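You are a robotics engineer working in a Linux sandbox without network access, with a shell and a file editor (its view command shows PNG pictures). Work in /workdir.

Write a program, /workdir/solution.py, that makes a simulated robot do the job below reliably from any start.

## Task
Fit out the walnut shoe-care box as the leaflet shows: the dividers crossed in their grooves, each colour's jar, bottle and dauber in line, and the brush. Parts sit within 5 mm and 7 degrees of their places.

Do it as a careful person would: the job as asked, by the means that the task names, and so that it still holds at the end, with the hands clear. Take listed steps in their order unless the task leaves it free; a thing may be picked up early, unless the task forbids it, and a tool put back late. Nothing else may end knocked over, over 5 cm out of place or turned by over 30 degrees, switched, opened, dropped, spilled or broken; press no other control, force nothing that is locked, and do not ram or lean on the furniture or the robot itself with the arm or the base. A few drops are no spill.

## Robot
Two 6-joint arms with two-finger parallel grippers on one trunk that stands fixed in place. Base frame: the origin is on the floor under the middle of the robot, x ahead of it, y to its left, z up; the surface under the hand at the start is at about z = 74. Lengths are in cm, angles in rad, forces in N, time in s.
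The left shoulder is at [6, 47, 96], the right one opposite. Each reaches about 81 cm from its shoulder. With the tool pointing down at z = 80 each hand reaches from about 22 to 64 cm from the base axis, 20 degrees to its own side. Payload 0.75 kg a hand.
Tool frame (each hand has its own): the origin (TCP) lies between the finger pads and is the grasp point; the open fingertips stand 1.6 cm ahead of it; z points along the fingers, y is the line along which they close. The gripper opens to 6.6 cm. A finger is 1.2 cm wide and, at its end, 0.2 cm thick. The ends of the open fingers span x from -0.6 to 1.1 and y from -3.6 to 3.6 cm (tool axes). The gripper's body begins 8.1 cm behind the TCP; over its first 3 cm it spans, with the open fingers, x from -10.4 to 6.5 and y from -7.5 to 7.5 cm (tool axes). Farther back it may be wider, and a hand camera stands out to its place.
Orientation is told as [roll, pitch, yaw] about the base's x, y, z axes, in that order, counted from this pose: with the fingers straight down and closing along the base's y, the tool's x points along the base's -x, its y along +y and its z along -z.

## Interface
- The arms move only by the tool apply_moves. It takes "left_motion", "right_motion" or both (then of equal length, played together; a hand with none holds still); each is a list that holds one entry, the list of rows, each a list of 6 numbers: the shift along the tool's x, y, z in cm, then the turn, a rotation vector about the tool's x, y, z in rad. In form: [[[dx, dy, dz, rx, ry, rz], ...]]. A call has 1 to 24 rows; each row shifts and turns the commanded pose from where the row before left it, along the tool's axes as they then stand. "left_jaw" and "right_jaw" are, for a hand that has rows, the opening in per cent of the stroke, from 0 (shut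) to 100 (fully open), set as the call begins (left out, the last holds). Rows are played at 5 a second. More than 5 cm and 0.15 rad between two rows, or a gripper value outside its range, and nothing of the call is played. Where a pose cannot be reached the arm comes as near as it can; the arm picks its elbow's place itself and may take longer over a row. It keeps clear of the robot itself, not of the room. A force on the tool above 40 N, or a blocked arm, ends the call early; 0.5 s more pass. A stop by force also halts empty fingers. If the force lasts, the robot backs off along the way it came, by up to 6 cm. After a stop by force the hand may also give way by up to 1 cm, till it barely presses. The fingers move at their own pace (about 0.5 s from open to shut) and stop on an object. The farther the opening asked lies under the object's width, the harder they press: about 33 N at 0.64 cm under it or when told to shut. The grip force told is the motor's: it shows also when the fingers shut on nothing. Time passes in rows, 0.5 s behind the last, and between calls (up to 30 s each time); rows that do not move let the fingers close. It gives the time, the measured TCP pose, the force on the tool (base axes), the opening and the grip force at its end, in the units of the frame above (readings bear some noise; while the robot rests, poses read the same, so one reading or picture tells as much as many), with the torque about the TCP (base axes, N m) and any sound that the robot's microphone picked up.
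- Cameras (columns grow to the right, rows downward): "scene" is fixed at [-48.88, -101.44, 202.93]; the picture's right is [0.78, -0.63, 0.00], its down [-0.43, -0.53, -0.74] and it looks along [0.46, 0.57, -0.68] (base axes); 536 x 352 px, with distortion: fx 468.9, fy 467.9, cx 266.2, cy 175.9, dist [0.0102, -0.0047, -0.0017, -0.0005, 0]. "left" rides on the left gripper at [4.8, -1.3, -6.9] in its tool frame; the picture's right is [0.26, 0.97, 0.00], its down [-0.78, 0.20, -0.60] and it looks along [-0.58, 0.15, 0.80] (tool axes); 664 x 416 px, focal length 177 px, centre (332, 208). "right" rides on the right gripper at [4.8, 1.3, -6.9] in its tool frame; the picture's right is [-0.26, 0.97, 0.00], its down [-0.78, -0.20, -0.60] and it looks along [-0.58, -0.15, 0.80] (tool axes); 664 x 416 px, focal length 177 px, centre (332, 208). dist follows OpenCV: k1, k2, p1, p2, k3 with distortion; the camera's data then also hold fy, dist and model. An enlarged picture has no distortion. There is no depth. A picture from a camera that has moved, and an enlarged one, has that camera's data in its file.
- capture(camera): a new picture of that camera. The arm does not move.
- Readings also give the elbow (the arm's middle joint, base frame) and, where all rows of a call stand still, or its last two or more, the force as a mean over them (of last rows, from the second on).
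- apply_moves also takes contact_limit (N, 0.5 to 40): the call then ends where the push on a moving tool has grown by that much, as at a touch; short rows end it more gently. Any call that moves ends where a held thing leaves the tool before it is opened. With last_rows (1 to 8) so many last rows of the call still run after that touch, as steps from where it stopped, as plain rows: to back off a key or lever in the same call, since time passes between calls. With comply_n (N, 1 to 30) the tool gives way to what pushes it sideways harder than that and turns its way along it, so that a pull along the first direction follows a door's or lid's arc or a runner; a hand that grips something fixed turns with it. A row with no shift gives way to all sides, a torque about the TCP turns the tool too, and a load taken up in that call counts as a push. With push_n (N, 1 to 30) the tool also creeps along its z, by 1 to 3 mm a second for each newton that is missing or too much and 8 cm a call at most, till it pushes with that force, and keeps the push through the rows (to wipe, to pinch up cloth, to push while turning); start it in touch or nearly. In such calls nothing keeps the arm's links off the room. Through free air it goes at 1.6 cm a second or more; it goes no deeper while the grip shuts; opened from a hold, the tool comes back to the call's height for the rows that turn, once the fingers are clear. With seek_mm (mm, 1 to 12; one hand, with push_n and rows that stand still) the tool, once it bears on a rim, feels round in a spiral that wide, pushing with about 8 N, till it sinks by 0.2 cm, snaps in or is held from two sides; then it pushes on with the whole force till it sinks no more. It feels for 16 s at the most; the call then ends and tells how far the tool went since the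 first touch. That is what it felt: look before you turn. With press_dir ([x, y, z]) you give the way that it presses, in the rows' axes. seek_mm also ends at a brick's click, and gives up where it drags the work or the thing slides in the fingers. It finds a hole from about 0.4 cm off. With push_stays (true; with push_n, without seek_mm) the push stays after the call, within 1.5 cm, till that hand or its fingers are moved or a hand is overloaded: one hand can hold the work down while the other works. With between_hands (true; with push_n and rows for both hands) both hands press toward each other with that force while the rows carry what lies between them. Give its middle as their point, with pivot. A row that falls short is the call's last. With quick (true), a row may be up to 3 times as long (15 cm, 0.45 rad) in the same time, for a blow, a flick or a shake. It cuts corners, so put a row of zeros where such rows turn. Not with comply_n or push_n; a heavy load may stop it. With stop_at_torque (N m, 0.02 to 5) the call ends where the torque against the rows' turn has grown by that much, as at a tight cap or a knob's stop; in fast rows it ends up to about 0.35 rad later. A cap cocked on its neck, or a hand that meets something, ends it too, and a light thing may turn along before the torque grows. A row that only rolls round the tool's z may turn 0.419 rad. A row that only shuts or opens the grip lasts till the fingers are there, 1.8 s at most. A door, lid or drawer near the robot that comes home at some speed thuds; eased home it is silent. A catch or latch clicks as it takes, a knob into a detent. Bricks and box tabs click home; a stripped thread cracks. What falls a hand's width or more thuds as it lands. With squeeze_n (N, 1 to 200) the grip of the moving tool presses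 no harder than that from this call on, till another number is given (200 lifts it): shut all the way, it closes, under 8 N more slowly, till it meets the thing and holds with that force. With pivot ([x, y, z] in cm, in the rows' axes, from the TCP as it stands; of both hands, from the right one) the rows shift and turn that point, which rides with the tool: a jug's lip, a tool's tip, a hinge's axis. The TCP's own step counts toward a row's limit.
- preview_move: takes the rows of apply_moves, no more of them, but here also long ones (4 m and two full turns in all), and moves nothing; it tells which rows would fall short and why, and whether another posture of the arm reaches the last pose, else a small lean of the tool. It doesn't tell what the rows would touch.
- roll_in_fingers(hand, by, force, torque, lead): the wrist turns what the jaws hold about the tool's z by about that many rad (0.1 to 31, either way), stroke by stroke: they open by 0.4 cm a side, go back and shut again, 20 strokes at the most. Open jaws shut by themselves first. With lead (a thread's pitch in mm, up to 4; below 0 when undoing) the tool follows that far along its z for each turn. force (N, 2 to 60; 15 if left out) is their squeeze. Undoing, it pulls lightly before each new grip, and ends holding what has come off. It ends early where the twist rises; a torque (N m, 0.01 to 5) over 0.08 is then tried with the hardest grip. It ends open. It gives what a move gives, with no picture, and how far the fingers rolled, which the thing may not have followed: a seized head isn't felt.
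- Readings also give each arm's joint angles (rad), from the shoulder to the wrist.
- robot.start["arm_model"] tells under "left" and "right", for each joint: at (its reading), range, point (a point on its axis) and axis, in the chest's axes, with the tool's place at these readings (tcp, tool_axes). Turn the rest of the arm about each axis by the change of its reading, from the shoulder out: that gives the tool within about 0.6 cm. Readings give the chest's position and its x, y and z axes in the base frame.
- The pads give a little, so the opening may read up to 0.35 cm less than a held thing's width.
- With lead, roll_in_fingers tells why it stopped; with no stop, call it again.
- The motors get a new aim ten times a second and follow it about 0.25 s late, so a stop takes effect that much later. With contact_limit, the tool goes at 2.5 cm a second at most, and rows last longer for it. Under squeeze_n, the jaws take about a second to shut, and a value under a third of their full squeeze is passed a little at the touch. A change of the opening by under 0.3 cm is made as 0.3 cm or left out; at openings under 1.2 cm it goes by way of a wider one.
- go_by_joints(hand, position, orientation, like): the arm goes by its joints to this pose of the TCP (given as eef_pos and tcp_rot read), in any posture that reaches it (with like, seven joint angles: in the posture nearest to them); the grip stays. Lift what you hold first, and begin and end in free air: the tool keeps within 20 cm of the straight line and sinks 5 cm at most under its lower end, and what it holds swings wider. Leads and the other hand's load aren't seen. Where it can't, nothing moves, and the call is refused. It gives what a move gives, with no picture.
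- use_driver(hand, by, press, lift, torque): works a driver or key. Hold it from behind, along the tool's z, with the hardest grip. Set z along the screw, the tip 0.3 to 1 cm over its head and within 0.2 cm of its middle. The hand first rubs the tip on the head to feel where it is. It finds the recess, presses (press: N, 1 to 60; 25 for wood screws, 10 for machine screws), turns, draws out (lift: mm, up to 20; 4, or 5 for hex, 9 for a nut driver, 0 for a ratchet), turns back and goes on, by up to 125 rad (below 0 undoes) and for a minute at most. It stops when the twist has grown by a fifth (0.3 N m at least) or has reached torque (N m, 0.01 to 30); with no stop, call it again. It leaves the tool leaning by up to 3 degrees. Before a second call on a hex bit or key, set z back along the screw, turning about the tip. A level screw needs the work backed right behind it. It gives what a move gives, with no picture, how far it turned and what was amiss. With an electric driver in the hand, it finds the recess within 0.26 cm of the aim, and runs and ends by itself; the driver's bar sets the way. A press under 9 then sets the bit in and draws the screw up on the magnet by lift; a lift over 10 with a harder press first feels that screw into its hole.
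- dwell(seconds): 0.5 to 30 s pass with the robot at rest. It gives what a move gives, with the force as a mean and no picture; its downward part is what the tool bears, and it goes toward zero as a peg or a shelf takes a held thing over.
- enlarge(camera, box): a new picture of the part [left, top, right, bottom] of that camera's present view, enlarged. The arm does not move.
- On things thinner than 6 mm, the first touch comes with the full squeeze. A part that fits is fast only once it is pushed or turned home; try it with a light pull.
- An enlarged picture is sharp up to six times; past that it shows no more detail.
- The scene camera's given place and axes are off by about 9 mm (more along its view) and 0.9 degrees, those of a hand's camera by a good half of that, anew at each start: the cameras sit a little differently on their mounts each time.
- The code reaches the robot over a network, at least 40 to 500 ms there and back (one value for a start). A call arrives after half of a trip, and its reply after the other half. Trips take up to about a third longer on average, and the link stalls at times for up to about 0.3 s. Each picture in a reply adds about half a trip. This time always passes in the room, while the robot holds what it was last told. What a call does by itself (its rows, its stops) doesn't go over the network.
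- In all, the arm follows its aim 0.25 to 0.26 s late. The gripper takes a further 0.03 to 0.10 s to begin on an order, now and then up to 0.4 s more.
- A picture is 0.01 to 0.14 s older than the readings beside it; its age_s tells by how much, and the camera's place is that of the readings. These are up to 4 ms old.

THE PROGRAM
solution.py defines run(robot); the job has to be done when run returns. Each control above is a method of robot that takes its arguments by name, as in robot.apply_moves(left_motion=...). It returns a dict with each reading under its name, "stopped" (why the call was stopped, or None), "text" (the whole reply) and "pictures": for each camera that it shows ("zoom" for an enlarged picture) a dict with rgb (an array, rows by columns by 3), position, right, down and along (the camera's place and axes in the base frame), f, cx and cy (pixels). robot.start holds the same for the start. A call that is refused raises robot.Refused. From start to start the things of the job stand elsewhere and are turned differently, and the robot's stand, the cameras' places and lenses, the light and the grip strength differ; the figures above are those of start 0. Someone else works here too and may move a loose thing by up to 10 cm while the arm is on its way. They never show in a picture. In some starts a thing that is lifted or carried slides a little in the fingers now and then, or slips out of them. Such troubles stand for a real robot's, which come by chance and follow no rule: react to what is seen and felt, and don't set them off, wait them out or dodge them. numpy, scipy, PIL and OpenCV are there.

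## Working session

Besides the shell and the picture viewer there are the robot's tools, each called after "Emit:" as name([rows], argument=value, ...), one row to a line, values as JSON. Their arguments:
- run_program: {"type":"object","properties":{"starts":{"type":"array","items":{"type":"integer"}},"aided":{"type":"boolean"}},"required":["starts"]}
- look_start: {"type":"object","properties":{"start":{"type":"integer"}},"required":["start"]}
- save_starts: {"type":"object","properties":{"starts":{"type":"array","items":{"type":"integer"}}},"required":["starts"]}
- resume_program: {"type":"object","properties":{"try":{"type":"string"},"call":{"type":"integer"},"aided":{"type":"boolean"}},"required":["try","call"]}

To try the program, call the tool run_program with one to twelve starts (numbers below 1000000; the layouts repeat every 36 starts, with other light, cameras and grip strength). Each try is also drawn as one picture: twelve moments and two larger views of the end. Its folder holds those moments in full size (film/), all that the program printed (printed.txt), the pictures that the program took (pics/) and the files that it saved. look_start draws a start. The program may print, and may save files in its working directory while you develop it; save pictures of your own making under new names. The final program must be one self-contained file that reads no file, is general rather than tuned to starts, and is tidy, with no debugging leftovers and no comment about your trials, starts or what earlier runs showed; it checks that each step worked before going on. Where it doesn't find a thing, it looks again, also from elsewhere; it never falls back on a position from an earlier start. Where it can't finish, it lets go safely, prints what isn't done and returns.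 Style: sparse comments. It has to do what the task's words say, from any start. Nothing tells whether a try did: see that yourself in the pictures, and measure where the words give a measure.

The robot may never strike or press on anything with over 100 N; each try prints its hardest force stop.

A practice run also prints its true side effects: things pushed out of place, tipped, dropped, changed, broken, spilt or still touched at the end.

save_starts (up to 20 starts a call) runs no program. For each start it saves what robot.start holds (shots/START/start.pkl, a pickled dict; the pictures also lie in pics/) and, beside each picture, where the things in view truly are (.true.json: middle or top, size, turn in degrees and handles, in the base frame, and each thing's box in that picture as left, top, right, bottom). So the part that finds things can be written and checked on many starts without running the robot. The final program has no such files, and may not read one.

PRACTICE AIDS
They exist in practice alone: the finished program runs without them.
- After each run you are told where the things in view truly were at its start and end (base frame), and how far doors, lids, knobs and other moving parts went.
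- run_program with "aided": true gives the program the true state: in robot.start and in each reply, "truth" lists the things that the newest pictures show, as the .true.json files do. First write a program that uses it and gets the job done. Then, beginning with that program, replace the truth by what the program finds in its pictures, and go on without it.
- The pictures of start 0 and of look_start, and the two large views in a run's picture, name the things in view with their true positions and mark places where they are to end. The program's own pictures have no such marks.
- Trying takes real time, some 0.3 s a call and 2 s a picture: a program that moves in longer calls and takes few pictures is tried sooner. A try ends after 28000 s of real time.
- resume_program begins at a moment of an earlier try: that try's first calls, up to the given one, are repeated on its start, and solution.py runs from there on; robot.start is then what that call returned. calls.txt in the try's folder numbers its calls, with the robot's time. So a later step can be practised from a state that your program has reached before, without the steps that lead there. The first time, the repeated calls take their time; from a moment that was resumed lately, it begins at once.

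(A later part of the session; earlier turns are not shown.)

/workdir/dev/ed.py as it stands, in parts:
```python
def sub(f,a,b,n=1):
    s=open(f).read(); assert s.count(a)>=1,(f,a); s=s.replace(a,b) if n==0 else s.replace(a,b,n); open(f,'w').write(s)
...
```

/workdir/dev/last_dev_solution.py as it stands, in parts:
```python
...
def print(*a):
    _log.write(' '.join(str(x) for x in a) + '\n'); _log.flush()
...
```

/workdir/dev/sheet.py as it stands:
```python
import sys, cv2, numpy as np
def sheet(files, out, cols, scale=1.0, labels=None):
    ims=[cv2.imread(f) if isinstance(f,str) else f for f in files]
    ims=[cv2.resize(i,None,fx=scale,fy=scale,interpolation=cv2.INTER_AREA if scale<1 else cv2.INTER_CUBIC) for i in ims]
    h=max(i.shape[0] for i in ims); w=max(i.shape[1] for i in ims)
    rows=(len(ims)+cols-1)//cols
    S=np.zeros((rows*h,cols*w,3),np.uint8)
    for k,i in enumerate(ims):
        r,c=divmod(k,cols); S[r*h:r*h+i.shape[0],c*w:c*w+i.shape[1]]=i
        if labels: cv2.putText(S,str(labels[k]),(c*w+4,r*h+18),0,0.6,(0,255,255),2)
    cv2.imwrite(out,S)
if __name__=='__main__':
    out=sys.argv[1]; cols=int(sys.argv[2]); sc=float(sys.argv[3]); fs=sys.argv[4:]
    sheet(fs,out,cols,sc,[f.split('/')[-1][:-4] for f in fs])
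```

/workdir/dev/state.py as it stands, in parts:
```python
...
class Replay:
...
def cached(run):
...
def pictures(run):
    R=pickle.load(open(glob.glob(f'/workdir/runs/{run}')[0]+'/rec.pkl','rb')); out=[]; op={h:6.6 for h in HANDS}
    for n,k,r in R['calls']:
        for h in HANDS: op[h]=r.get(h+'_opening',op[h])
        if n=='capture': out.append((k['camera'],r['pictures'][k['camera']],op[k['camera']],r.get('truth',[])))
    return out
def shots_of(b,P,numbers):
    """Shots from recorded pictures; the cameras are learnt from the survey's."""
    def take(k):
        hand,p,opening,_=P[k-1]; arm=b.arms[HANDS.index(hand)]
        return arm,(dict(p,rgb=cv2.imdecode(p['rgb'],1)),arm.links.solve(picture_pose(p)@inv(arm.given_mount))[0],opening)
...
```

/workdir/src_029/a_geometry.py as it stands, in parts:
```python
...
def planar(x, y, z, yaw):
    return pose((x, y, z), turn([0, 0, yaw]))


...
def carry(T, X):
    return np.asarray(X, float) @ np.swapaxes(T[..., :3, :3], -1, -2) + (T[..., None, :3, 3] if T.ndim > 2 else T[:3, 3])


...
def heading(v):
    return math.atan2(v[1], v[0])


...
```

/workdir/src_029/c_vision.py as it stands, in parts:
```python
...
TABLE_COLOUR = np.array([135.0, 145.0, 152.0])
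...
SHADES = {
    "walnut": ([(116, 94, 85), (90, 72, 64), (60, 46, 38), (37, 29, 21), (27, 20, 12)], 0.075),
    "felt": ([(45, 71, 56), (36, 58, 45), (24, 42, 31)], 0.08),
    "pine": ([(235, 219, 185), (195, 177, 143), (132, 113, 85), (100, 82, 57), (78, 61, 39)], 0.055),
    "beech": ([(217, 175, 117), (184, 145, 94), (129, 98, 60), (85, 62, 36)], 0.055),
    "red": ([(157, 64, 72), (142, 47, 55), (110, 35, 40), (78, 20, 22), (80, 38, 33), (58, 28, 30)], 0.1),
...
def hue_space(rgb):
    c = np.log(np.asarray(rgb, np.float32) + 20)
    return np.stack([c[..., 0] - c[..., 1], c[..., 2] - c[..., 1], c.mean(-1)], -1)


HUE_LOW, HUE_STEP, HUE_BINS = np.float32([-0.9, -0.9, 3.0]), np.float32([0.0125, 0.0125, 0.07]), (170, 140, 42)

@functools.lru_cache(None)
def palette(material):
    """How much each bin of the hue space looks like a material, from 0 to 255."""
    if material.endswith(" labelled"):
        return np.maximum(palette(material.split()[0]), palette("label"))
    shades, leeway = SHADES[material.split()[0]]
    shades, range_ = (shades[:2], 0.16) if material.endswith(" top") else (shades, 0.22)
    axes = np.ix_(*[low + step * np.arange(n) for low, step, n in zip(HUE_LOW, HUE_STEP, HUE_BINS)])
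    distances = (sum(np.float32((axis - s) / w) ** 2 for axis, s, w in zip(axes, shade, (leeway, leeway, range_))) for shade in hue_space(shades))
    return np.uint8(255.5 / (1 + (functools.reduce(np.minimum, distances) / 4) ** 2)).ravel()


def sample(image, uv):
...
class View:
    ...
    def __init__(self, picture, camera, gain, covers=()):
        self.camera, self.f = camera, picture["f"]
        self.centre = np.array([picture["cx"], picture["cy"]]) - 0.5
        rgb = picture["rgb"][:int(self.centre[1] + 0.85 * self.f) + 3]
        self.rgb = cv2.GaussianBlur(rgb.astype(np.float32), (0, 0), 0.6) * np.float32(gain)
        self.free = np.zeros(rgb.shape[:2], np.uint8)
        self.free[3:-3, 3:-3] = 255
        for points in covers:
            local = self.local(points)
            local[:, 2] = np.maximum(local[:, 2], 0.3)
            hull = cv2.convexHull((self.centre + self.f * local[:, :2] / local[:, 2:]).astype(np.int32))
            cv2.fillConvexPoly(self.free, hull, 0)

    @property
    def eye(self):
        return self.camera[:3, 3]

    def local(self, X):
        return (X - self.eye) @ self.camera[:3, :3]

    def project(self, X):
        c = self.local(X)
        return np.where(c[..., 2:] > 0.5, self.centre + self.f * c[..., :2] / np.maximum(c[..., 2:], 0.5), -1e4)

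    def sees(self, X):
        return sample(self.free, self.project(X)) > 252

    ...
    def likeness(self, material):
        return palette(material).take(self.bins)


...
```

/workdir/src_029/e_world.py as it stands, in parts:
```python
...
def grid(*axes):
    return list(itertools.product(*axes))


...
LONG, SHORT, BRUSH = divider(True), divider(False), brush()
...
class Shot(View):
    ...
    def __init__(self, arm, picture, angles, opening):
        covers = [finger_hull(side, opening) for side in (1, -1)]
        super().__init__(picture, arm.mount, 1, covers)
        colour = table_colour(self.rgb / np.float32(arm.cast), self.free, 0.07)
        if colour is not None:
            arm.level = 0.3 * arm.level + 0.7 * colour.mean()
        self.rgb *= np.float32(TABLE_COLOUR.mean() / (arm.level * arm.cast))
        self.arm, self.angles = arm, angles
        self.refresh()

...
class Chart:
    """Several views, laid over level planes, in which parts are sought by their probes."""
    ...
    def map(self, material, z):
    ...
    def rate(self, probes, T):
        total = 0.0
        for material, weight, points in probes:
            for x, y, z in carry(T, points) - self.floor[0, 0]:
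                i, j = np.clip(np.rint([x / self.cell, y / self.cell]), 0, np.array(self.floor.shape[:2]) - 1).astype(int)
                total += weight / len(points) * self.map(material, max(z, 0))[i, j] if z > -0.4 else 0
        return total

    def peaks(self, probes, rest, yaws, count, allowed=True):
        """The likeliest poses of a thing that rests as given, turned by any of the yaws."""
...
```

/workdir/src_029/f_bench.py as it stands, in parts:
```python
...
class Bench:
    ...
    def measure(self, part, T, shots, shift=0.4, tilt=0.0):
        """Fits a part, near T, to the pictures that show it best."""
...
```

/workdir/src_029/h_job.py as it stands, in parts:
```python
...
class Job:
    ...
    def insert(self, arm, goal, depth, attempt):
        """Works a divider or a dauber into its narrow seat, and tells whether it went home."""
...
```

```bash
cd /workdir; cat runs/030_start1005/pics/004_left.json; echo; cat dev/t53.py; cat dev/t49.py; ls dev
```

```text
{"position": [26.86, 7.77, 105.69], "right": [-0.0794, 0.9963, -0.0346], "down": [0.6894, 0.08, 0.72], "along": [0.72, 0.0333, -0.6931], "f": 177.1, "cx": 332.0, "cy": 208.0, "age_s": 0.018}
from cases import *
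for run in sys.argv[1:]:
    with contextlib.redirect_stdout(io.StringIO()):
        b=cached(run); P=pictures(run); shots=shots_of(b,P,range(1,21)); chart=Chart(shots)
    keep=[p.T for p in b.parts]; out=[]; b.racks=[]
    for p in b.parts: p.T=None
    for p,T in zip(b.parts,keep):
        s=io.StringIO()
        with contextlib.redirect_stdout(s): b.find(p,chart,p.kind.rests[:1])
        ok=p.T is not None and any(U is not None and q.kind is p.kind and np.linalg.norm((p.T-U)[:3,3])<1 for q,U in zip(b.parts,keep))
        out.append('%+.2f'%(float(rating(s,p.kind.name).replace('-','0'))-p.kind.sure)+('' if ok else '!BAD'))
    print(run,' '.join(out),flush=True)
from cases import *
sel=sys.argv[1] if len(sys.argv)>1 else '.'
half=int(sys.argv[2]) if len(sys.argv)>2 else -1
for n,(run,name,pic) in enumerate(listing()):
    if not re.search(sel,run+' '+name) or half>=0 and n%2!=half: continue
    r=build(run,name,pic)
    if r is None: continue
    b,part,shots,c=r
    if run=='027_start33': part.vain=[part.truth[0]]*2
    t0=time.time(); o=io.StringIO(); chart=Chart(shots,c[:2]-21,c[:2]+21)
    with contextlib.redirect_stdout(o): ok=b.find(part,chart,part.kind.rests,0,0.01)
    t1=time.time()-t0
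    tr=getattr(part,'truth',None); w=rating(o,name)
    msg='%-12s %-14s %s'%(run,name,w)
    if ok and tr: T=b.where(part); msg+=' err %.1f tilt %d/%d'%(np.linalg.norm(carry(T,part.kind.middle)-tr[0]),np.degrees(np.arccos(min(1,T[2,2]))),tr[1])
    elif not ok: msg+=' NOT FOUND (%.0f away)'%(np.linalg.norm(tr[0][:2]-c[:2]) if tr else -1)
    neg=[]
    if os.environ.get('NEG'):
        if tr and not ok and part.kind.round and tr[1]<8: b.put(part,pose(tr[0]-part.kind.middle))
        for kind in ([LONG,SHORT,JARS[0],DAUBERS[0],BRUSH],[SHORT,JARS[1],DAUBERS[1],BOTTLES[0]])[n//2%2]:
            if part.T is None and kind is part.kind: continue
            g=Part(kind); g.last=part.last; o=io.StringIO()
            with contextlib.redirect_stdout(o): b.find(g,chart,kind.rests,0,0.01)
            neg.append('%s %s%s'%(kind.name,rating(o,kind.name),'!!' if g.T is not None else ''))
    print(msg,'%.0fs'%t1,' | '.join(neg),flush=True)
Tw.npy
boxfits.pkl
cache
cases.py
cmd_exp.py
drop.py
e1.py
ed.py
exp_base.py
grounds.pkl
hook.py
joints.py
judge.py
last_dev_solution.py
lib.py
m1.py
m2.pkl
m2.py
m3.py
main_exp.py
main_map.py
meas.py
mounts.pkl
moved.py
pics.py
plot.py
poses16.pkl
scene1.npy
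scenes.py
shades.pkl
sheet.py
state.py
survey_exp.py
t1.py
t10.py
t11.py
t12.py
t13.py
t14.py
t15.py
t16.py
t17.py
t18.py
t19.py
t2.py
t20.py
t21.py
t22.py
t23.py
t24.py
t25.py
t26.py
t27.py
t28.py
t3.py
t30.py
t31.py
t32.py
t33.py
t34.py
t35.py
t36.py
t37.py
t38.py
t39.py
t4.py
t40.py
t41.py
t42.py
t43.py
t44.py
t45.py
t46.py
t47.py
t48.py
t49.py
t5.py
t50.py
t51.py
t52.py
t53.py
t54.py
t6.py
t7.py
t8.py
t9.py
views9.py
```

```bash
cd /workdir; cat dev/cases.py | head -80; cat dev/state.py | head -60; python3 dev/pics.py 031_start1005 1 2 3 7 8 9 e=0 s=0.7 c=3 2>&1 | tail -3
```

```text
from state import *
import re,os
def rating(o,name):
    t=o.getvalue().strip().split('\n')[-1]
    return t.split(name)[1].split()[1] if name in t else '-'
def listing():
    out=[]
    for d in sorted(glob.glob('/workdir/runs/0[2-9][0-9]_*')):
        if d[14:17]<'021' or not os.path.exists(d+'/log.txt'): continue
        pic=0; seen=set(); last=None; start=None; prev=-9
        for l in open(d+'/log.txt').read().split('\n'):
            m=re.search(r'picture (\d+)',l)
            if m: pic=int(m.group(1))
            m=re.match(r'\s+find (\D+) (\d+) (.*)',l)
            if m and int(m.group(2))>1:
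                if m.group(1) not in seen: out.append((d[14:],m.group(1),pic))
                seen.add(m.group(1))
    return out
def T_of(t,kind):
    return np.array(t['centre'])
def build(run,name,pic):
    f=f'/workdir/dev/cache/case_{run}_{pic}.pkl'
    b=cached(run); P=pictures(run)
    g=f'/workdir/dev/cache/cam_{run}.pkl'
    if os.path.exists(g):
        for a,(a.mount,a.cast,a.level) in []: pass
        for a,v in zip(b.arms,pickle.load(open(g,'rb'))): a.mount,a.cast,a.level=v
        b.learnt=1; b.calibration.covariance*=0.02
    with contextlib.redirect_stdout(io.StringIO()):
        first=shots_of(b,P,range(1,21))
    pickle.dump([(a.mount,a.cast,a.level) for a in b.arms],open(g,'wb'))
    def truth_at(k):
        D={}
        for j in range(k):
            L=P[j][3]; sh=[t for t in L if t['name']=='short divider']
            for t in L: D[t['name'].replace(' polish','').replace(' tint','')]=t
            if len(sh)==3 or 'shorts' not in D: D['shorts']=sh
            elif sh and j>=k-3: D['some']=sh
        return D
    D0,D=truth_at(20),truth_at(pic)
    if 'walnut shoe-care box' not in D: return None
    def boxT(t): return planar(*t['centre'][:2],TABLE,np.radians(t['yaw']+90))
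    off=b.box@inv(boxT(D0['walnut shoe-care box']))

    for p in b.parts: p.home=None if p.T is None else p.last
    b.calibration.put_box(off@boxT(D['walnut shoe-care box']),0.3,0.02)
    part=None; shorts=list(D['shorts']); want=[]
    seats=[s for step in STEPS for s in step]
    for p in b.parts:
        if p.kind is SHORT:
            if not shorts: continue
            t=min(shorts,key=lambda t:np.linalg.norm(carry(off,t['centre'])-p.last)); shorts.remove(t)
        else: t=D.get(p.kind.name) or D.get('shoe brush') if p.kind is BRUSH else D.get(p.kind.name)
        if t is None: continue
        c=carry(off,t['centre']); p.truth=c,t['tilt']
        s=[s for s in seats if s.kind is p.kind and np.linalg.norm(carry(b.where(s),p.kind.middle)-c)<0.9 and t['tilt']<8]
        if s: b.put(p,b.where(s[0])); p.seat=s[0]
        elif np.linalg.norm(c-p.last)>1.5 and p.kind.name!=name:
            if t['tilt']<8 and p.kind.round: b.put(p,pose(c-p.kind.middle))
            else: p.T=None
    with contextlib.redirect_stdout(io.StringIO()):
        shots=shots_of(b,P,range(pic-2,pic+1))
        for s in shots:
            try: b.anchor(s)
            except BoxMoved: pass
    # where the views were aimed
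    A=sum(np.eye(3)-np.outer(s.tool[:3,2],s.tool[:3,2]) for s in shots)+np.diag([0,0,9.]); v=sum((np.eye(3)-np.outer(s.tool[:3,2],s.tool[:3,2]))@carry(s.tool,(2.5,0,0)) for s in shots)+np.array([0,0,9*77.])
    centre=np.linalg.solve(A,v)
    cands=[p for p in b.parts if p.kind.name==name and (p.seat is None or name!='short divider')]
    if not cands: return None
    part=min(cands,key=lambda p:np.linalg.norm(getattr(p,'truth',(p.last,))[0]-centre))
    part.T=part.seat=None; part.last=centre+2*UP
    b.first=first
    for s in first: s.arm.error,e=cached(run).arms[b.arms.index(s.arm)].error,s.arm.error; s.refresh(); s.arm.error=e
    return b,part,shots,centre
from lib import *
import io,contextlib
class Fake:
    def __init__(self,start): self.start=start
class Replay:
    """Gives the recorded replies in order."""
    def __init__(self,R): self.start,self.calls,self.i=R['start'],R['calls'],0
    def __getattr__(self,name):
        def call(**k):
            n,_,r=self.calls[self.i]; self.i+=1; assert n==name,(n,name,self.i)
            r=dict(r); r['pictures']={c:dict(p,rgb=cv2.imdecode(p['rgb'],1)) for c,p in r['pictures'].items()}
            return r
        return call
def surveyed(run):
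    """The bench after the survey of a recorded run, from its pictures."""
    R=pickle.load(open(glob.glob(f'/workdir/runs/{run}')[0]+'/rec.pkl','rb'))
    b=Bench(Fake(R['start'])); takes={h:[] for h in HANDS}; order=[]
    for n,k,r in R['calls']:
        if n=='apply_moves': b.arms['right_motion' in k].note(r)
        if n=='capture' and len(order)<20:
            h=k['camera']; a=b.arms[HANDS.index(h)]; p=r['pictures'][h]
            takes[h].append((dict(p,rgb=cv2.imdecode(p['rgb'],1)),a.now,a.opening)); order.append(h)
    with contextlib.redirect_stdout(io.StringIO()):
        shots=[]
        for a in b.arms:
            learn_camera(a,takes[a.hand][:6]); shots+=[Shot(a,*k) for k in takes[a.hand]]
        b.find_box(shots)
        for v in shots: v.refresh()
        chart=Chart(shots); b.ground=Ground(chart,b.box)
        for p in b.parts: b.find(p,chart,p.kind.rests[:1])
    b.racks=[(p.kind.rack,shifted(p.T,(0,0,TABLE-p.T[2,3]))) for p in b.parts if p.T is not None and p.kind.rack]
    b.ground.explain(b.things())
    return b
def cached(run):
    f=f'/workdir/dev/cache/{run}.pkl'
    if not glob.glob(f):
        b=surveyed(run)
        pickle.dump(dict(start=b.arms[0].robot.start,place=b.calibration.place,parts=[p.T for p in b.parts],ground=b.ground.__dict__,errors=[a.error for a in b.arms]),open(f,'wb'))
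    S=pickle.load(open(f,'rb')); b=Bench(Fake(S['start'])); b.calibration.place=S['place']
    for a,e in zip(b.arms,S['errors']): a.error=e
    for p,T in zip(b.parts,S['parts']):
        if T is not None: b.put(p,T)
    b.racks=[(p.kind.rack,shifted(p.T,(0,0,TABLE-p.T[2,3]))) for p in b.parts if p.T is not None and p.kind.rack]
    b.ground=Ground.__new__(Ground); b.ground.__dict__.update(S['ground'])
    return b
def pictures(run):
    R=pickle.load(open(glob.glob(f'/workdir/runs/{run}')[0]+'/rec.pkl','rb')); out=[]; op={h:6.6 for h in HANDS}
    for n,k,r in R['calls']:
        for h in HANDS: op[h]=r.get(h+'_opening',op[h])
        if n=='capture': out.append((k['camera'],r['pictures'][k['camera']],op[k['camera']],r.get('truth',[])))
    return out
def shots_of(b,P,numbers):
    """Shots from recorded pictures; the cameras are learnt from the survey's."""
    def take(k):
        hand,p,opening,_=P[k-1]; arm=b.arms[HANDS.index(hand)]
        return arm,(dict(p,rgb=cv2.imdecode(p['rgb'],1)),arm.links.solve(picture_pose(p)@inv(arm.given_mount))[0],opening)
    if not getattr(b,'learnt',0):
        b.learnt=1; b.calibration.covariance*=0.02
        for arm,first in zip(b.arms,(1,7)): learn_camera(arm,[take(k)[1] for k in range(first,first+6)])
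    return [Shot(a,*t) for a,t in map(take,numbers)]
```

View /workdir/view/a.png

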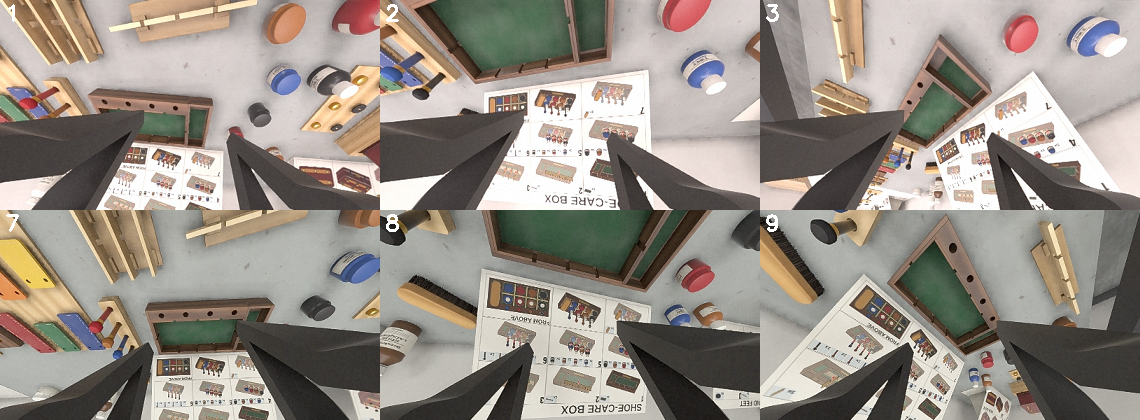

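```bash
cd /workdir/dev; cat lib.py | head -20; cat > t55.py <<'E'
from cases import *
for run in sys.argv[1:]:
    with contextlib.redirect_stdout(io.StringIO()):
        b=cached(run); P=pictures(run); shots=shots_of(b,P,range(1,21)); chart=Chart(shots)
    t=[t for t in P[0][3]+P[6][3] if t['name']=='long divider'][0]
    print(run,[(round(a.level),a.cast.round(2)) for a in b.arms])
    T=planar(27.78,3.85,74.8,np.radians(t['yaw']))
    X=carry(T,grid((-10,-8,-3,3,8,10),[0],[3.4]))
    for k,s in enumerate(shots):
        m=s.sees(X)
        if m.any():
            raw=cv2.imdecode(P[k][1]['rgb'],1).astype(np.float32)
            print(k+1,s.arm.hand,m.sum(),sample(raw,s.project(X[m])).mean(0).round(),sample(s.rgb,s.project(X[m])).mean(0).round(),sample(s.likeness('pine top'),s.project(X[m])), round(np.linalg.norm(s.eye-X[2])))
    print(chart.rate(LONG.probes,T))
    for p in b.parts: p.T=None
    b.racks=[]
    for l,U in chart.peaks(LONG.probes,LONG.rests[0].T,LONG.rests[0].yaws,8): print(round(l,2),U[:3,3],np.degrees(heading(U[:3,0])).round())
    print(b.measure(b.parts[0],T,shots))
    M=chart.map('pine top',4.2); cv2.imwrite('/workdir/view/a.png',cv2.resize(np.uint8(M*255)[::-1,::-1],None,fx=2.5,fy=2.5,interpolation=cv2.INTER_NEAREST))
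E
python3 t55.py 031_start1005
```

```text
import glob,sys,pickle,time,json
_src=''.join(open(f).read() for f in sorted(glob.glob('/workdir/src/*.py')))
open('/tmp/all.py','w').write(_src)
exec(compile(_src,'/tmp/all.py','exec'))
sys.path.insert(0,'/workdir/dev')
from sheet import sheet
np.set_printoptions(suppress=True,precision=3,linewidth=190)
def camT(p): return pose(p['position'],Rotation.from_matrix(np.array([p['right'],p['down'],p['along']]).T).as_matrix())
def rd(r,h): return pose(r[h+'_eef_pos'],Rotation.from_euler('xyz',r[h+'_tcp_rot']).as_matrix()@DOWN_TOOL)
def draw(view,items,scale=2,crop=None):
    im=np.clip(view.rgb[...,::-1],0,255).astype(np.uint8).copy()
    im[view.free<.5]//=2
    im=cv2.resize(im,None,fx=scale,fy=scale,interpolation=cv2.INTER_CUBIC)
    allu=[]
    for it in items:
        shape,T=it[:2]; col=it[2] if len(it)>2 else (0,255,255)
        E=shape.edges(carry(inv(T),view.eye),T[2,:3]); u=(view.project(carry(T,E[:,:3]))+.5)*scale
        allu.append(u)
        for x,y in u.astype(int):
            if 0<=x<im.shape[1] and 0<=y<im.shape[0]: im[y,x]=col; im[y-1,x]=col
031_start1005 [(189, array([1.11, 0.98, 0.92])), (171, array([1.07, 1.01, 0.92]))]
1 left 6 [254. 239. 189.] [178. 189. 161.] [193 117 117  50  28  30] 27
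3 left 3 [254. 254. 212.] [174. 197. 175.] [31 26 21] 33
6 left 6 [253. 253. 209.] [177. 201. 178.] [26 33 27 24 23 20] 37
7 right 3 [234. 208. 161.] [206. 194. 165.] [245 245 247] 31
9 right 5 [238. 211. 160.] [217. 205. 170.] [253 254 254 252 252] 40
12 right 3 [247. 224. 173.] [221. 214. 181.] [249 252 250] 46
15 right 2 [213. 191. 153.] [159. 151. 132.] [171 153] 38
18 left 2 [252. 246. 194.] [172. 191. 161.] [39 36] 26
20 left 1 [228. 208. 171.] [147. 150. 130.] [90] 44
0.28104877
0.43 [ 34.8 -18.5  74.8] 4.0
0.42 [ 27.  -19.1  74.8] 4.0
0.41 [ 35.1 -14.   74.8] 6.0
0.41 [ 31.8 -18.8  74.8] 4.0
0.41 [ 23.4 -19.4  74.8] 4.0
0.4 [ 25.8 -44.   74.8] 89.0
0.4 [ 22.5 -15.5  74.8] 6.0
0.39 [ 26.7 -14.9  74.8] 4.0
(np.float64(0.3533201502948473), array([[ 0.172,  0.985,  0.   , 27.756],
       [-0.985,  0.172,  0.   ,  3.9  ],
       [ 0.   ,  0.   ,  1.   , 74.674],
       [ 0.   ,  0.   ,  0.   ,  1.   ]]))
```

View /workdir/view/a.png

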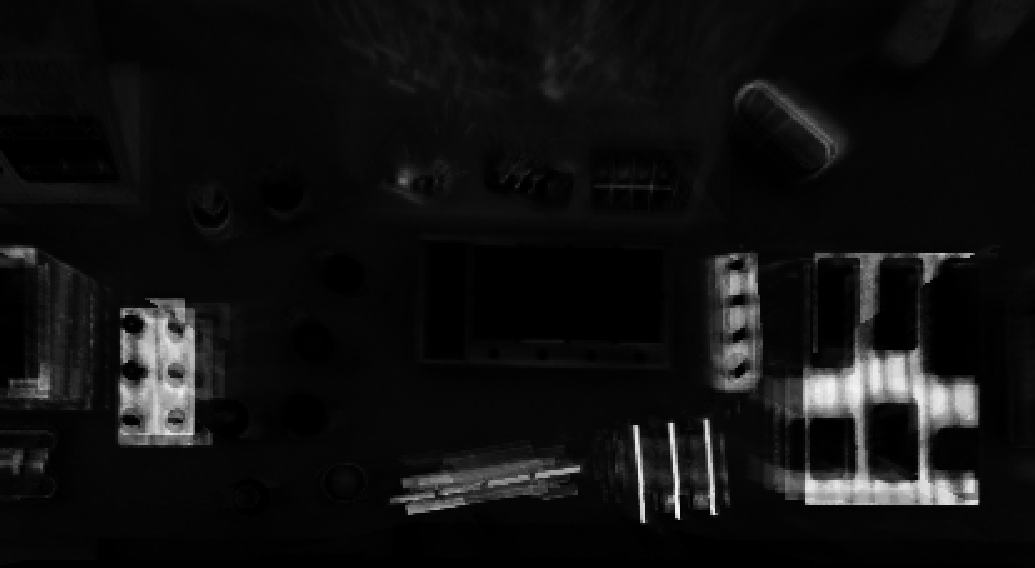

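```bash
cd /workdir/dev; cat ed.py; cat > /tmp/e1.py <<'E'
import sys; sys.path.insert(0,'/workdir/dev')
from ed import *
sub(V,'''@functools.lru_cache(None)
def palette(material):
    """How much each bin of the hue space looks like a material, from 0 to 255."""
    if material.endswith(" labelled"):
        return np.maximum(palette(material.split()[0]), palette("label"))
    shades, leeway = SHADES[material.split()[0]]
    shades, range_ = (shades[:2], 0.16) if material.endswith(" top") else (shades, 0.22)
    axes = np.ix_(*[low + step * np.arange(n) for low, step, n in zip(HUE_LOW, HUE_STEP, HUE_BINS)])
    distances = (sum(np.float32((axis - s) / w) ** 2 for axis, s, w in zip(axes, shade, (leeway, leeway, range_))) for shade in hue_space(shades))
    return np.uint8(255.5 / (1 + (functools.reduce(np.minimum, distances) / 4) ** 2)).ravel()
''','''@functools.lru_cache(100)
def shade_table(shades, widths):
    axes = np.ix_(*[low + step * np.arange(n) for low, step, n in zip(HUE_LOW, HUE_STEP, HUE_BINS)])
    distances = (sum(np.float32((axis - s) / w) ** 2 for axis, s, w in zip(axes, shade, widths)) for shade in hue_space(shades))
    return np.uint8(255.5 / (1 + (functools.reduce(np.minimum, distances) / 4) ** 2)).ravel()


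def palette(material, ceiling):
    """How much each bin of the hue space looks like a material, from 0 to 255, to a camera that clips at the ceiling."""
    shades, leeway = SHADES[material.split()[0]]
    shades, range_ = (shades[:2], 0.16) if material.endswith(" top") else (shades, 0.22)
    clipped = [tuple(np.minimum(bright, ceiling)) for bright in np.outer((0.9, 1, 1.12), shades[0]) if (bright > ceiling).any()]
    return shade_table(tuple(shades + clipped), (leeway, leeway, range_))
''')
sub(V,'''        self.rgb = cv2.GaussianBlur(rgb.astype(np.float32), (0, 0), 0.6) * np.float32(gain)
''','''        self.rgb, self.ceiling = cv2.GaussianBlur(rgb.astype(np.float32), (0, 0), 0.6), np.full(3, 255.0)
        self.balance(gain)
''')
sub(V,'''    @property
    def eye(self):''','''    def balance(self, gain):
        self.rgb *= np.float32(gain)
        self.ceiling *= gain

    @property
    def eye(self):''')
sub(V,'''        return palette(material).take(self.bins)
''','''        if material.endswith(" labelled"):
            return np.maximum(self.likeness(material.split()[0]), self.likeness("label"))
        peak = self.ceiling.max()
        return palette(material, np.rint(self.ceiling / peak * 100) / 100 * round(peak, -1)).take(self.bins)
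''')
sub(W,"        self.rgb *= np.float32(TABLE_COLOUR.mean() / (arm.level * arm.cast))\n","        self.balance(TABLE_COLOUR.mean() / (arm.level * arm.cast))\n")
E
python3 /tmp/e1.py; rm -f cache/031*; python3 t55.py 031_start1005; rm -f cache/031*
```

```text
def sub(f,a,b,n=1):
    s=open(f).read(); assert s.count(a)>=1,(f,a); s=s.replace(a,b) if n==0 else s.replace(a,b,n); open(f,'w').write(s)
A,S,V,D,W,B,P,J=['/workdir/src/'+n+'.py' for n in 'a_geometry b_shapes c_vision d_arm e_world f_bench g_plan h_job'.split()]
031_start1005 [(189, array([1.11, 0.98, 0.92])), (171, array([1.07, 1.01, 0.92]))]
1 left 6 [254. 239. 189.] [178. 189. 161.] [195 233 235 255 252 253] 27
3 left 3 [254. 254. 212.] [174. 197. 175.] [255 253 254] 33
6 left 6 [253. 253. 209.] [177. 201. 178.] [251 253 252 255 255 255] 37
7 right 3 [234. 208. 161.] [206. 194. 165.] [245 245 247] 31
9 right 5 [238. 211. 160.] [217. 205. 170.] [253 254 254 254 254] 40
12 right 3 [247. 224. 173.] [221. 214. 181.] [254 254 255] 46
15 right 2 [213. 191. 153.] [159. 151. 132.] [171 170] 38
18 left 2 [252. 246. 194.] [172. 191. 161.] [252 255] 26
20 left 1 [228. 208. 171.] [147. 150. 130.] [165] 44
0.7000816
0.66 [27.9  3.4 74.8] 100.0
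0.48 [26.7 10.3 74.8] 98.0
0.47 [29.1 -2.9 74.8] 100.0
0.46 [28.2  1.6 74.8] 100.0
0.45 [27.6  5.2 74.8] 98.0
0.43 [ 34.8 -18.5  74.8] 4.0
0.42 [ 35.1 -14.   74.8] 6.0
0.42 [ 31.8 -18.8  74.8] 4.0
(np.float64(0.5066368177157368), array([[ 0.171,  0.985,  0.   , 27.79 ],
       [-0.985,  0.171,  0.   ,  3.795],
       [ 0.   ,  0.   ,  1.   , 74.798],
       [ 0.   ,  0.   ,  0.   ,  1.   ]]))
```

Emit:
save_starts(starts=[2000,2001,2002,2003,2004,2005,2006,2007,2008,2009,2010,2011,2012,2013,2014,2015,2016,2017,2018,2019])

```text
shots/2000: start.pkl, pics/000_scene.true.json, pics/000_right.true.json, pics/000_left.true.json
shots/2001: start.pkl, pics/000_scene.true.json, pics/000_right.true.json, pics/000_left.true.json
shots/2002: start.pkl, pics/000_scene.true.json, pics/000_right.true.json, pics/000_left.true.json
shots/2003: start.pkl, pics/000_scene.true.json, pics/000_right.true.json, pics/000_left.true.json
shots/2004: start.pkl, pics/000_scene.true.json, pics/000_right.true.json, pics/000_left.true.json
shots/2005: start.pkl, pics/000_scene.true.json, pics/000_right.true.json, pics/000_left.true.json
shots/2006: start.pkl, pics/000_scene.true.json, pics/000_right.true.json, pics/000_left.true.json
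shots/2007: start.pkl, pics/000_scene.true.json, pics/000_right.true.json, pics/000_left.true.json
shots/2008: start.pkl, pics/000_scene.true.json, pics/000_right.true.json, pics/000_left.true.json
shots/2009: start.pkl, pics/000_scene.true.json, pics/000_right.true.json, pics/000_left.true.json
shots/2010: start.pkl, pics/000_scene.true.json, pics/000_right.true.json, pics/000_left.true.json
shots/2011: start.pkl, pics/000_scene.true.json, pics/000_right.true.json, pics/000_left.true.json
shots/2012: start.pkl, pics/000_scene.true.json, pics/000_right.true.json, pics/000_left.true.json
shots/2013: start.pkl, pics/000_scene.true.json, pics/000_right.true.json, pics/000_left.true.json
shots/2014: start.pkl, pics/000_scene.true.json, pics/000_right.true.json, pics/000_left.true.json
shots/2015: start.pkl, pics/000_scene.true.json, pics/000_right.true.json, pics/000_left.true.json
shots/2016: start.pkl, pics/000_scene.true.json, pics/000_right.true.json, pics/000_left.true.json
shots/2017: start.pkl, pics/000_scene.true.json, pics/000_right.true.json, pics/000_left.true.json
shots/2018: start.pkl, pics/000_scene.true.json, pics/000_right.true.json, pics/000_left.true.json
shots/2019: start.pkl, pics/000_scene.true.json, pics/000_right.true.json, pics/000_left.true.json
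```

Emit:
save_starts(starts=[2020,2021,2022,2023,2024,2025,2026,2027,2028,2029,2030,2031,2032,2033,2034,2035,2036,2037,2038,2039])

```text
shots/2020: start.pkl, pics/000_scene.true.json, pics/000_right.true.json, pics/000_left.true.json
shots/2021: start.pkl, pics/000_scene.true.json, pics/000_right.true.json, pics/000_left.true.json
shots/2022: start.pkl, pics/000_scene.true.json, pics/000_right.true.json, pics/000_left.true.json
shots/2023: start.pkl, pics/000_scene.true.json, pics/000_right.true.json, pics/000_left.true.json
shots/2024: start.pkl, pics/000_scene.true.json, pics/000_right.true.json, pics/000_left.true.json
shots/2025: start.pkl, pics/000_scene.true.json, pics/000_right.true.json, pics/000_left.true.json
shots/2026: start.pkl, pics/000_scene.true.json, pics/000_right.true.json, pics/000_left.true.json
shots/2027: start.pkl, pics/000_scene.true.json, pics/000_right.true.json, pics/000_left.true.json
shots/2028: start.pkl, pics/000_scene.true.json, pics/000_right.true.json, pics/000_left.true.json
shots/2029: start.pkl, pics/000_scene.true.json, pics/000_right.true.json, pics/000_left.true.json
shots/2030: start.pkl, pics/000_scene.true.json, pics/000_right.true.json, pics/000_left.true.json
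shots/2031: start.pkl, pics/000_scene.true.json, pics/000_right.true.json, pics/000_left.true.json
shots/2032: start.pkl, pics/000_scene.true.json, pics/000_right.true.json, pics/000_left.true.json
shots/2033: start.pkl, pics/000_scene.true.json, pics/000_right.true.json, pics/000_left.true.json
shots/2034: start.pkl, pics/000_scene.true.json, pics/000_right.true.json, pics/000_left.true.json
shots/2035: start.pkl, pics/000_scene.true.json, pics/000_right.true.json, pics/000_left.true.json
shots/2036: start.pkl, pics/000_scene.true.json, pics/000_right.true.json, pics/000_left.true.json
shots/2037: start.pkl, pics/000_scene.true.json, pics/000_right.true.json, pics/000_left.true.json
shots/2038: start.pkl, pics/000_scene.true.json, pics/000_right.true.json, pics/000_left.true.json
shots/2039: start.pkl, pics/000_scene.true.json, pics/000_right.true.json, pics/000_left.true.json
```

Emit:
save_starts(starts=[2040,2041,2042,2043,2044,2045,2046,2047,2048,2049,2050,2051,2052,2053,2054,2055,2056,2057,2058,2059])

```text
shots/2040: start.pkl, pics/000_scene.true.json, pics/000_right.true.json, pics/000_left.true.json
shots/2041: start.pkl, pics/000_scene.true.json, pics/000_right.true.json, pics/000_left.true.json
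shots/2042: start.pkl, pics/000_scene.true.json, pics/000_right.true.json, pics/000_left.true.json
shots/2043: start.pkl, pics/000_scene.true.json, pics/000_right.true.json, pics/000_left.true.json
shots/2044: start.pkl, pics/000_scene.true.json, pics/000_right.true.json, pics/000_left.true.json
shots/2045: start.pkl, pics/000_scene.true.json, pics/000_right.true.json, pics/000_left.true.json
shots/2046: start.pkl, pics/000_scene.true.json, pics/000_right.true.json, pics/000_left.true.json
shots/2047: start.pkl, pics/000_scene.true.json, pics/000_right.true.json, pics/000_left.true.json
shots/2048: start.pkl, pics/000_scene.true.json, pics/000_right.true.json, pics/000_left.true.json
shots/2049: start.pkl, pics/000_scene.true.json, pics/000_right.true.json, pics/000_left.true.json
shots/2050: start.pkl, pics/000_scene.true.json, pics/000_right.true.json, pics/000_left.true.json
shots/2051: start.pkl, pics/000_scene.true.json, pics/000_right.true.json, pics/000_left.true.json
shots/2052: start.pkl, pics/000_scene.true.json, pics/000_right.true.json, pics/000_left.true.json
shots/2053: start.pkl, pics/000_scene.true.json, pics/000_right.true.json, pics/000_left.true.json
shots/2054: start.pkl, pics/000_scene.true.json, pics/000_right.true.json, pics/000_left.true.json
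shots/2055: start.pkl, pics/000_scene.true.json, pics/000_right.true.json, pics/000_left.true.json
shots/2056: start.pkl, pics/000_scene.true.json, pics/000_right.true.json, pics/000_left.true.json
shots/2057: start.pkl, pics/000_scene.true.json, pics/000_right.true.json, pics/000_left.true.json
shots/2058: start.pkl, pics/000_scene.true.json, pics/000_right.true.json, pics/000_left.true.json
shots/2059: start.pkl, pics/000_scene.true.json, pics/000_right.true.json, pics/000_left.true.json
```

Emit:
save_starts(starts=[2060,2061,2062,2063,2064,2065,2066,2067,2068,2069,2070,2071,2072,2073,2074,2075,2076,2077,2078,2079])

```text
shots/2060: start.pkl, pics/000_scene.true.json, pics/000_right.true.json, pics/000_left.true.json
shots/2061: start.pkl, pics/000_scene.true.json, pics/000_right.true.json, pics/000_left.true.json
shots/2062: start.pkl, pics/000_scene.true.json, pics/000_right.true.json, pics/000_left.true.json
shots/2063: start.pkl, pics/000_scene.true.json, pics/000_right.true.json, pics/000_left.true.json
shots/2064: start.pkl, pics/000_scene.true.json, pics/000_right.true.json, pics/000_left.true.json
shots/2065: start.pkl, pics/000_scene.true.json, pics/000_right.true.json, pics/000_left.true.json
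shots/2066: start.pkl, pics/000_scene.true.json, pics/000_right.true.json, pics/000_left.true.json
shots/2067: start.pkl, pics/000_scene.true.json, pics/000_right.true.json, pics/000_left.true.json
shots/2068: start.pkl, pics/000_scene.true.json, pics/000_right.true.json, pics/000_left.true.json
shots/2069: start.pkl, pics/000_scene.true.json, pics/000_right.true.json, pics/000_left.true.json
shots/2070: start.pkl, pics/000_scene.true.json, pics/000_right.true.json, pics/000_left.true.json
shots/2071: start.pkl, pics/000_scene.true.json, pics/000_right.true.json, pics/000_left.true.json
shots/2072: start.pkl, pics/000_scene.true.json, pics/000_right.true.json, pics/000_left.true.json
shots/2073: start.pkl, pics/000_scene.true.json, pics/000_right.true.json, pics/000_left.true.json
shots/2074: start.pkl, pics/000_scene.true.json, pics/000_right.true.json, pics/000_left.true.json
shots/2075: start.pkl, pics/000_scene.true.json, pics/000_right.true.json, pics/000_left.true.json
shots/2076: start.pkl, pics/000_scene.true.json, pics/000_right.true.json, pics/000_left.true.json
shots/2077: start.pkl, pics/000_scene.true.json, pics/000_right.true.json, pics/000_left.true.json
shots/2078: start.pkl, pics/000_scene.true.json, pics/000_right.true.json, pics/000_left.true.json
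shots/2079: start.pkl, pics/000_scene.true.json, pics/000_right.true.json, pics/000_left.true.json
```

Emit:
save_starts(starts=[2080,2081,2082,2083,2084,2085,2086,2087,2088,2089,2090,2091,2092,2093,2094,2095,2096,2097,2098,2099])

```text
shots/2080: start.pkl, pics/000_scene.true.json, pics/000_right.true.json, pics/000_left.true.json
shots/2081: start.pkl, pics/000_scene.true.json, pics/000_right.true.json, pics/000_left.true.json
shots/2082: start.pkl, pics/000_scene.true.json, pics/000_right.true.json, pics/000_left.true.json
shots/2083: start.pkl, pics/000_scene.true.json, pics/000_right.true.json, pics/000_left.true.json
shots/2084: start.pkl, pics/000_scene.true.json, pics/000_right.true.json, pics/000_left.true.json
shots/2085: start.pkl, pics/000_scene.true.json, pics/000_right.true.json, pics/000_left.true.json
shots/2086: start.pkl, pics/000_scene.true.json, pics/000_right.true.json, pics/000_left.true.json
shots/2087: start.pkl, pics/000_scene.true.json, pics/000_right.true.json, pics/000_left.true.json
shots/2088: start.pkl, pics/000_scene.true.json, pics/000_right.true.json, pics/000_left.true.json
shots/2089: start.pkl, pics/000_scene.true.json, pics/000_right.true.json, pics/000_left.true.json
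shots/2090: start.pkl, pics/000_scene.true.json, pics/000_right.true.json, pics/000_left.true.json
shots/2091: start.pkl, pics/000_scene.true.json, pics/000_right.true.json, pics/000_left.true.json
shots/2092: start.pkl, pics/000_scene.true.json, pics/000_right.true.json, pics/000_left.true.json
shots/2093: start.pkl, pics/000_scene.true.json, pics/000_right.true.json, pics/000_left.true.json
shots/2094: start.pkl, pics/000_scene.true.json, pics/000_right.true.json, pics/000_left.true.json
shots/2095: start.pkl, pics/000_scene.true.json, pics/000_right.true.json, pics/000_left.true.json
shots/2096: start.pkl, pics/000_scene.true.json, pics/000_right.true.json, pics/000_left.true.json
shots/2097: start.pkl, pics/000_scene.true.json, pics/000_right.true.json, pics/000_left.true.json
shots/2098: start.pkl, pics/000_scene.true.json, pics/000_right.true.json, pics/000_left.true.json
shots/2099: start.pkl, pics/000_scene.true.json, pics/000_right.true.json, pics/000_left.true.json
```

Emit:
save_starts(starts=[2100,2101,2102,2103,2104,2105,2106,2107,2108,2109,2110,2111,2112,2113,2114,2115,2116,2117,2118,2119])

```text
shots/2100: start.pkl, pics/000_scene.true.json, pics/000_right.true.json, pics/000_left.true.json
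shots/2101: start.pkl, pics/000_scene.true.json, pics/000_right.true.json, pics/000_left.true.json
shots/2102: start.pkl, pics/000_scene.true.json, pics/000_right.true.json, pics/000_left.true.json
shots/2103: start.pkl, pics/000_scene.true.json, pics/000_right.true.json, pics/000_left.true.json
shots/2104: start.pkl, pics/000_scene.true.json, pics/000_right.true.json, pics/000_left.true.json
shots/2105: start.pkl, pics/000_scene.true.json, pics/000_right.true.json, pics/000_left.true.json
shots/2106: start.pkl, pics/000_scene.true.json, pics/000_right.true.json, pics/000_left.true.json
shots/2107: start.pkl, pics/000_scene.true.json, pics/000_right.true.json, pics/000_left.true.json
shots/2108: start.pkl, pics/000_scene.true.json, pics/000_right.true.json, pics/000_left.true.json
shots/2109: start.pkl, pics/000_scene.true.json, pics/000_right.true.json, pics/000_left.true.json
shots/2110: start.pkl, pics/000_scene.true.json, pics/000_right.true.json, pics/000_left.true.json
shots/2111: start.pkl, pics/000_scene.true.json, pics/000_right.true.json, pics/000_left.true.json
shots/2112: start.pkl, pics/000_scene.true.json, pics/000_right.true.json, pics/000_left.true.json
shots/2113: start.pkl, pics/000_scene.true.json, pics/000_right.true.json, pics/000_left.true.json
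shots/2114: start.pkl, pics/000_scene.true.json, pics/000_right.true.json, pics/000_left.true.json
shots/2115: start.pkl, pics/000_scene.true.json, pics/000_right.true.json, pics/000_left.true.json
shots/2116: start.pkl, pics/000_scene.true.json, pics/000_right.true.json, pics/000_left.true.json
shots/2117: start.pkl, pics/000_scene.true.json, pics/000_right.true.json, pics/000_left.true.json
shots/2118: start.pkl, pics/000_scene.true.json, pics/000_right.true.json, pics/000_left.true.json
shots/2119: start.pkl, pics/000_scene.true.json, pics/000_right.true.json, pics/000_left.true.json
```

Emit:
save_starts(starts=[2120,2121,2122,2123,2124,2125,2126,2127,2128,2129,2130,2131,2132,2133,2134,2135,2136,2137,2138,2139])

```text
shots/2120: start.pkl, pics/000_scene.true.json, pics/000_right.true.json, pics/000_left.true.json
shots/2121: start.pkl, pics/000_scene.true.json, pics/000_right.true.json, pics/000_left.true.json
shots/2122: start.pkl, pics/000_scene.true.json, pics/000_right.true.json, pics/000_left.true.json
shots/2123: start.pkl, pics/000_scene.true.json, pics/000_right.true.json, pics/000_left.true.json
shots/2124: start.pkl, pics/000_scene.true.json, pics/000_right.true.json, pics/000_left.true.json
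shots/2125: start.pkl, pics/000_scene.true.json, pics/000_right.true.json, pics/000_left.true.json
shots/2126: start.pkl, pics/000_scene.true.json, pics/000_right.true.json, pics/000_left.true.json
shots/2127: start.pkl, pics/000_scene.true.json, pics/000_right.true.json, pics/000_left.true.json
shots/2128: start.pkl, pics/000_scene.true.json, pics/000_right.true.json, pics/000_left.true.json
shots/2129: start.pkl, pics/000_scene.true.json, pics/000_right.true.json, pics/000_left.true.json
shots/2130: start.pkl, pics/000_scene.true.json, pics/000_right.true.json, pics/000_left.true.json
shots/2131: start.pkl, pics/000_scene.true.json, pics/000_right.true.json, pics/000_left.true.json
shots/2132: start.pkl, pics/000_scene.true.json, pics/000_right.true.json, pics/000_left.true.json
shots/2133: start.pkl, pics/000_scene.true.json, pics/000_right.true.json, pics/000_left.true.json
shots/2134: start.pkl, pics/000_scene.true.json, pics/000_right.true.json, pics/000_left.true.json
shots/2135: start.pkl, pics/000_scene.true.json, pics/000_right.true.json, pics/000_left.true.json
shots/2136: start.pkl, pics/000_scene.true.json, pics/000_right.true.json, pics/000_left.true.json
shots/2137: start.pkl, pics/000_scene.true.json, pics/000_right.true.json, pics/000_left.true.json
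shots/2138: start.pkl, pics/000_scene.true.json, pics/000_right.true.json, pics/000_left.true.json
shots/2139: start.pkl, pics/000_scene.true.json, pics/000_right.true.json, pics/000_left.true.json
```

Emit:
save_starts(starts=[2140,2141,2142,2143,2144,2145,2146,2147,2148,2149,2150,2151,2152,2153,2154,2155,2156,2157,2158,2159])

```text
shots/2140: start.pkl, pics/000_scene.true.json, pics/000_right.true.json, pics/000_left.true.json
shots/2141: start.pkl, pics/000_scene.true.json, pics/000_right.true.json, pics/000_left.true.json
shots/2142: start.pkl, pics/000_scene.true.json, pics/000_right.true.json, pics/000_left.true.json
shots/2143: start.pkl, pics/000_scene.true.json, pics/000_right.true.json, pics/000_left.true.json
shots/2144: start.pkl, pics/000_scene.true.json, pics/000_right.true.json, pics/000_left.true.json
shots/2145: start.pkl, pics/000_scene.true.json, pics/000_right.true.json, pics/000_left.true.json
shots/2146: start.pkl, pics/000_scene.true.json, pics/000_right.true.json, pics/000_left.true.json
shots/2147: start.pkl, pics/000_scene.true.json, pics/000_right.true.json, pics/000_left.true.json
shots/2148: start.pkl, pics/000_scene.true.json, pics/000_right.true.json, pics/000_left.true.json
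shots/2149: start.pkl, pics/000_scene.true.json, pics/000_right.true.json, pics/000_left.true.json
shots/2150: start.pkl, pics/000_scene.true.json, pics/000_right.true.json, pics/000_left.true.json
shots/2151: start.pkl, pics/000_scene.true.json, pics/000_right.true.json, pics/000_left.true.json
shots/2152: start.pkl, pics/000_scene.true.json, pics/000_right.true.json, pics/000_left.true.json
shots/2153: start.pkl, pics/000_scene.true.json, pics/000_right.true.json, pics/000_left.true.json
shots/2154: start.pkl, pics/000_scene.true.json, pics/000_right.true.json, pics/000_left.true.json
shots/2155: start.pkl, pics/000_scene.true.json, pics/000_right.true.json, pics/000_left.true.json
shots/2156: start.pkl, pics/000_scene.true.json, pics/000_right.true.json, pics/000_left.true.json
shots/2157: start.pkl, pics/000_scene.true.json, pics/000_right.true.json, pics/000_left.true.json
shots/2158: start.pkl, pics/000_scene.true.json, pics/000_right.true.json, pics/000_left.true.json
shots/2159: start.pkl, pics/000_scene.true.json, pics/000_right.true.json, pics/000_left.true.json
```

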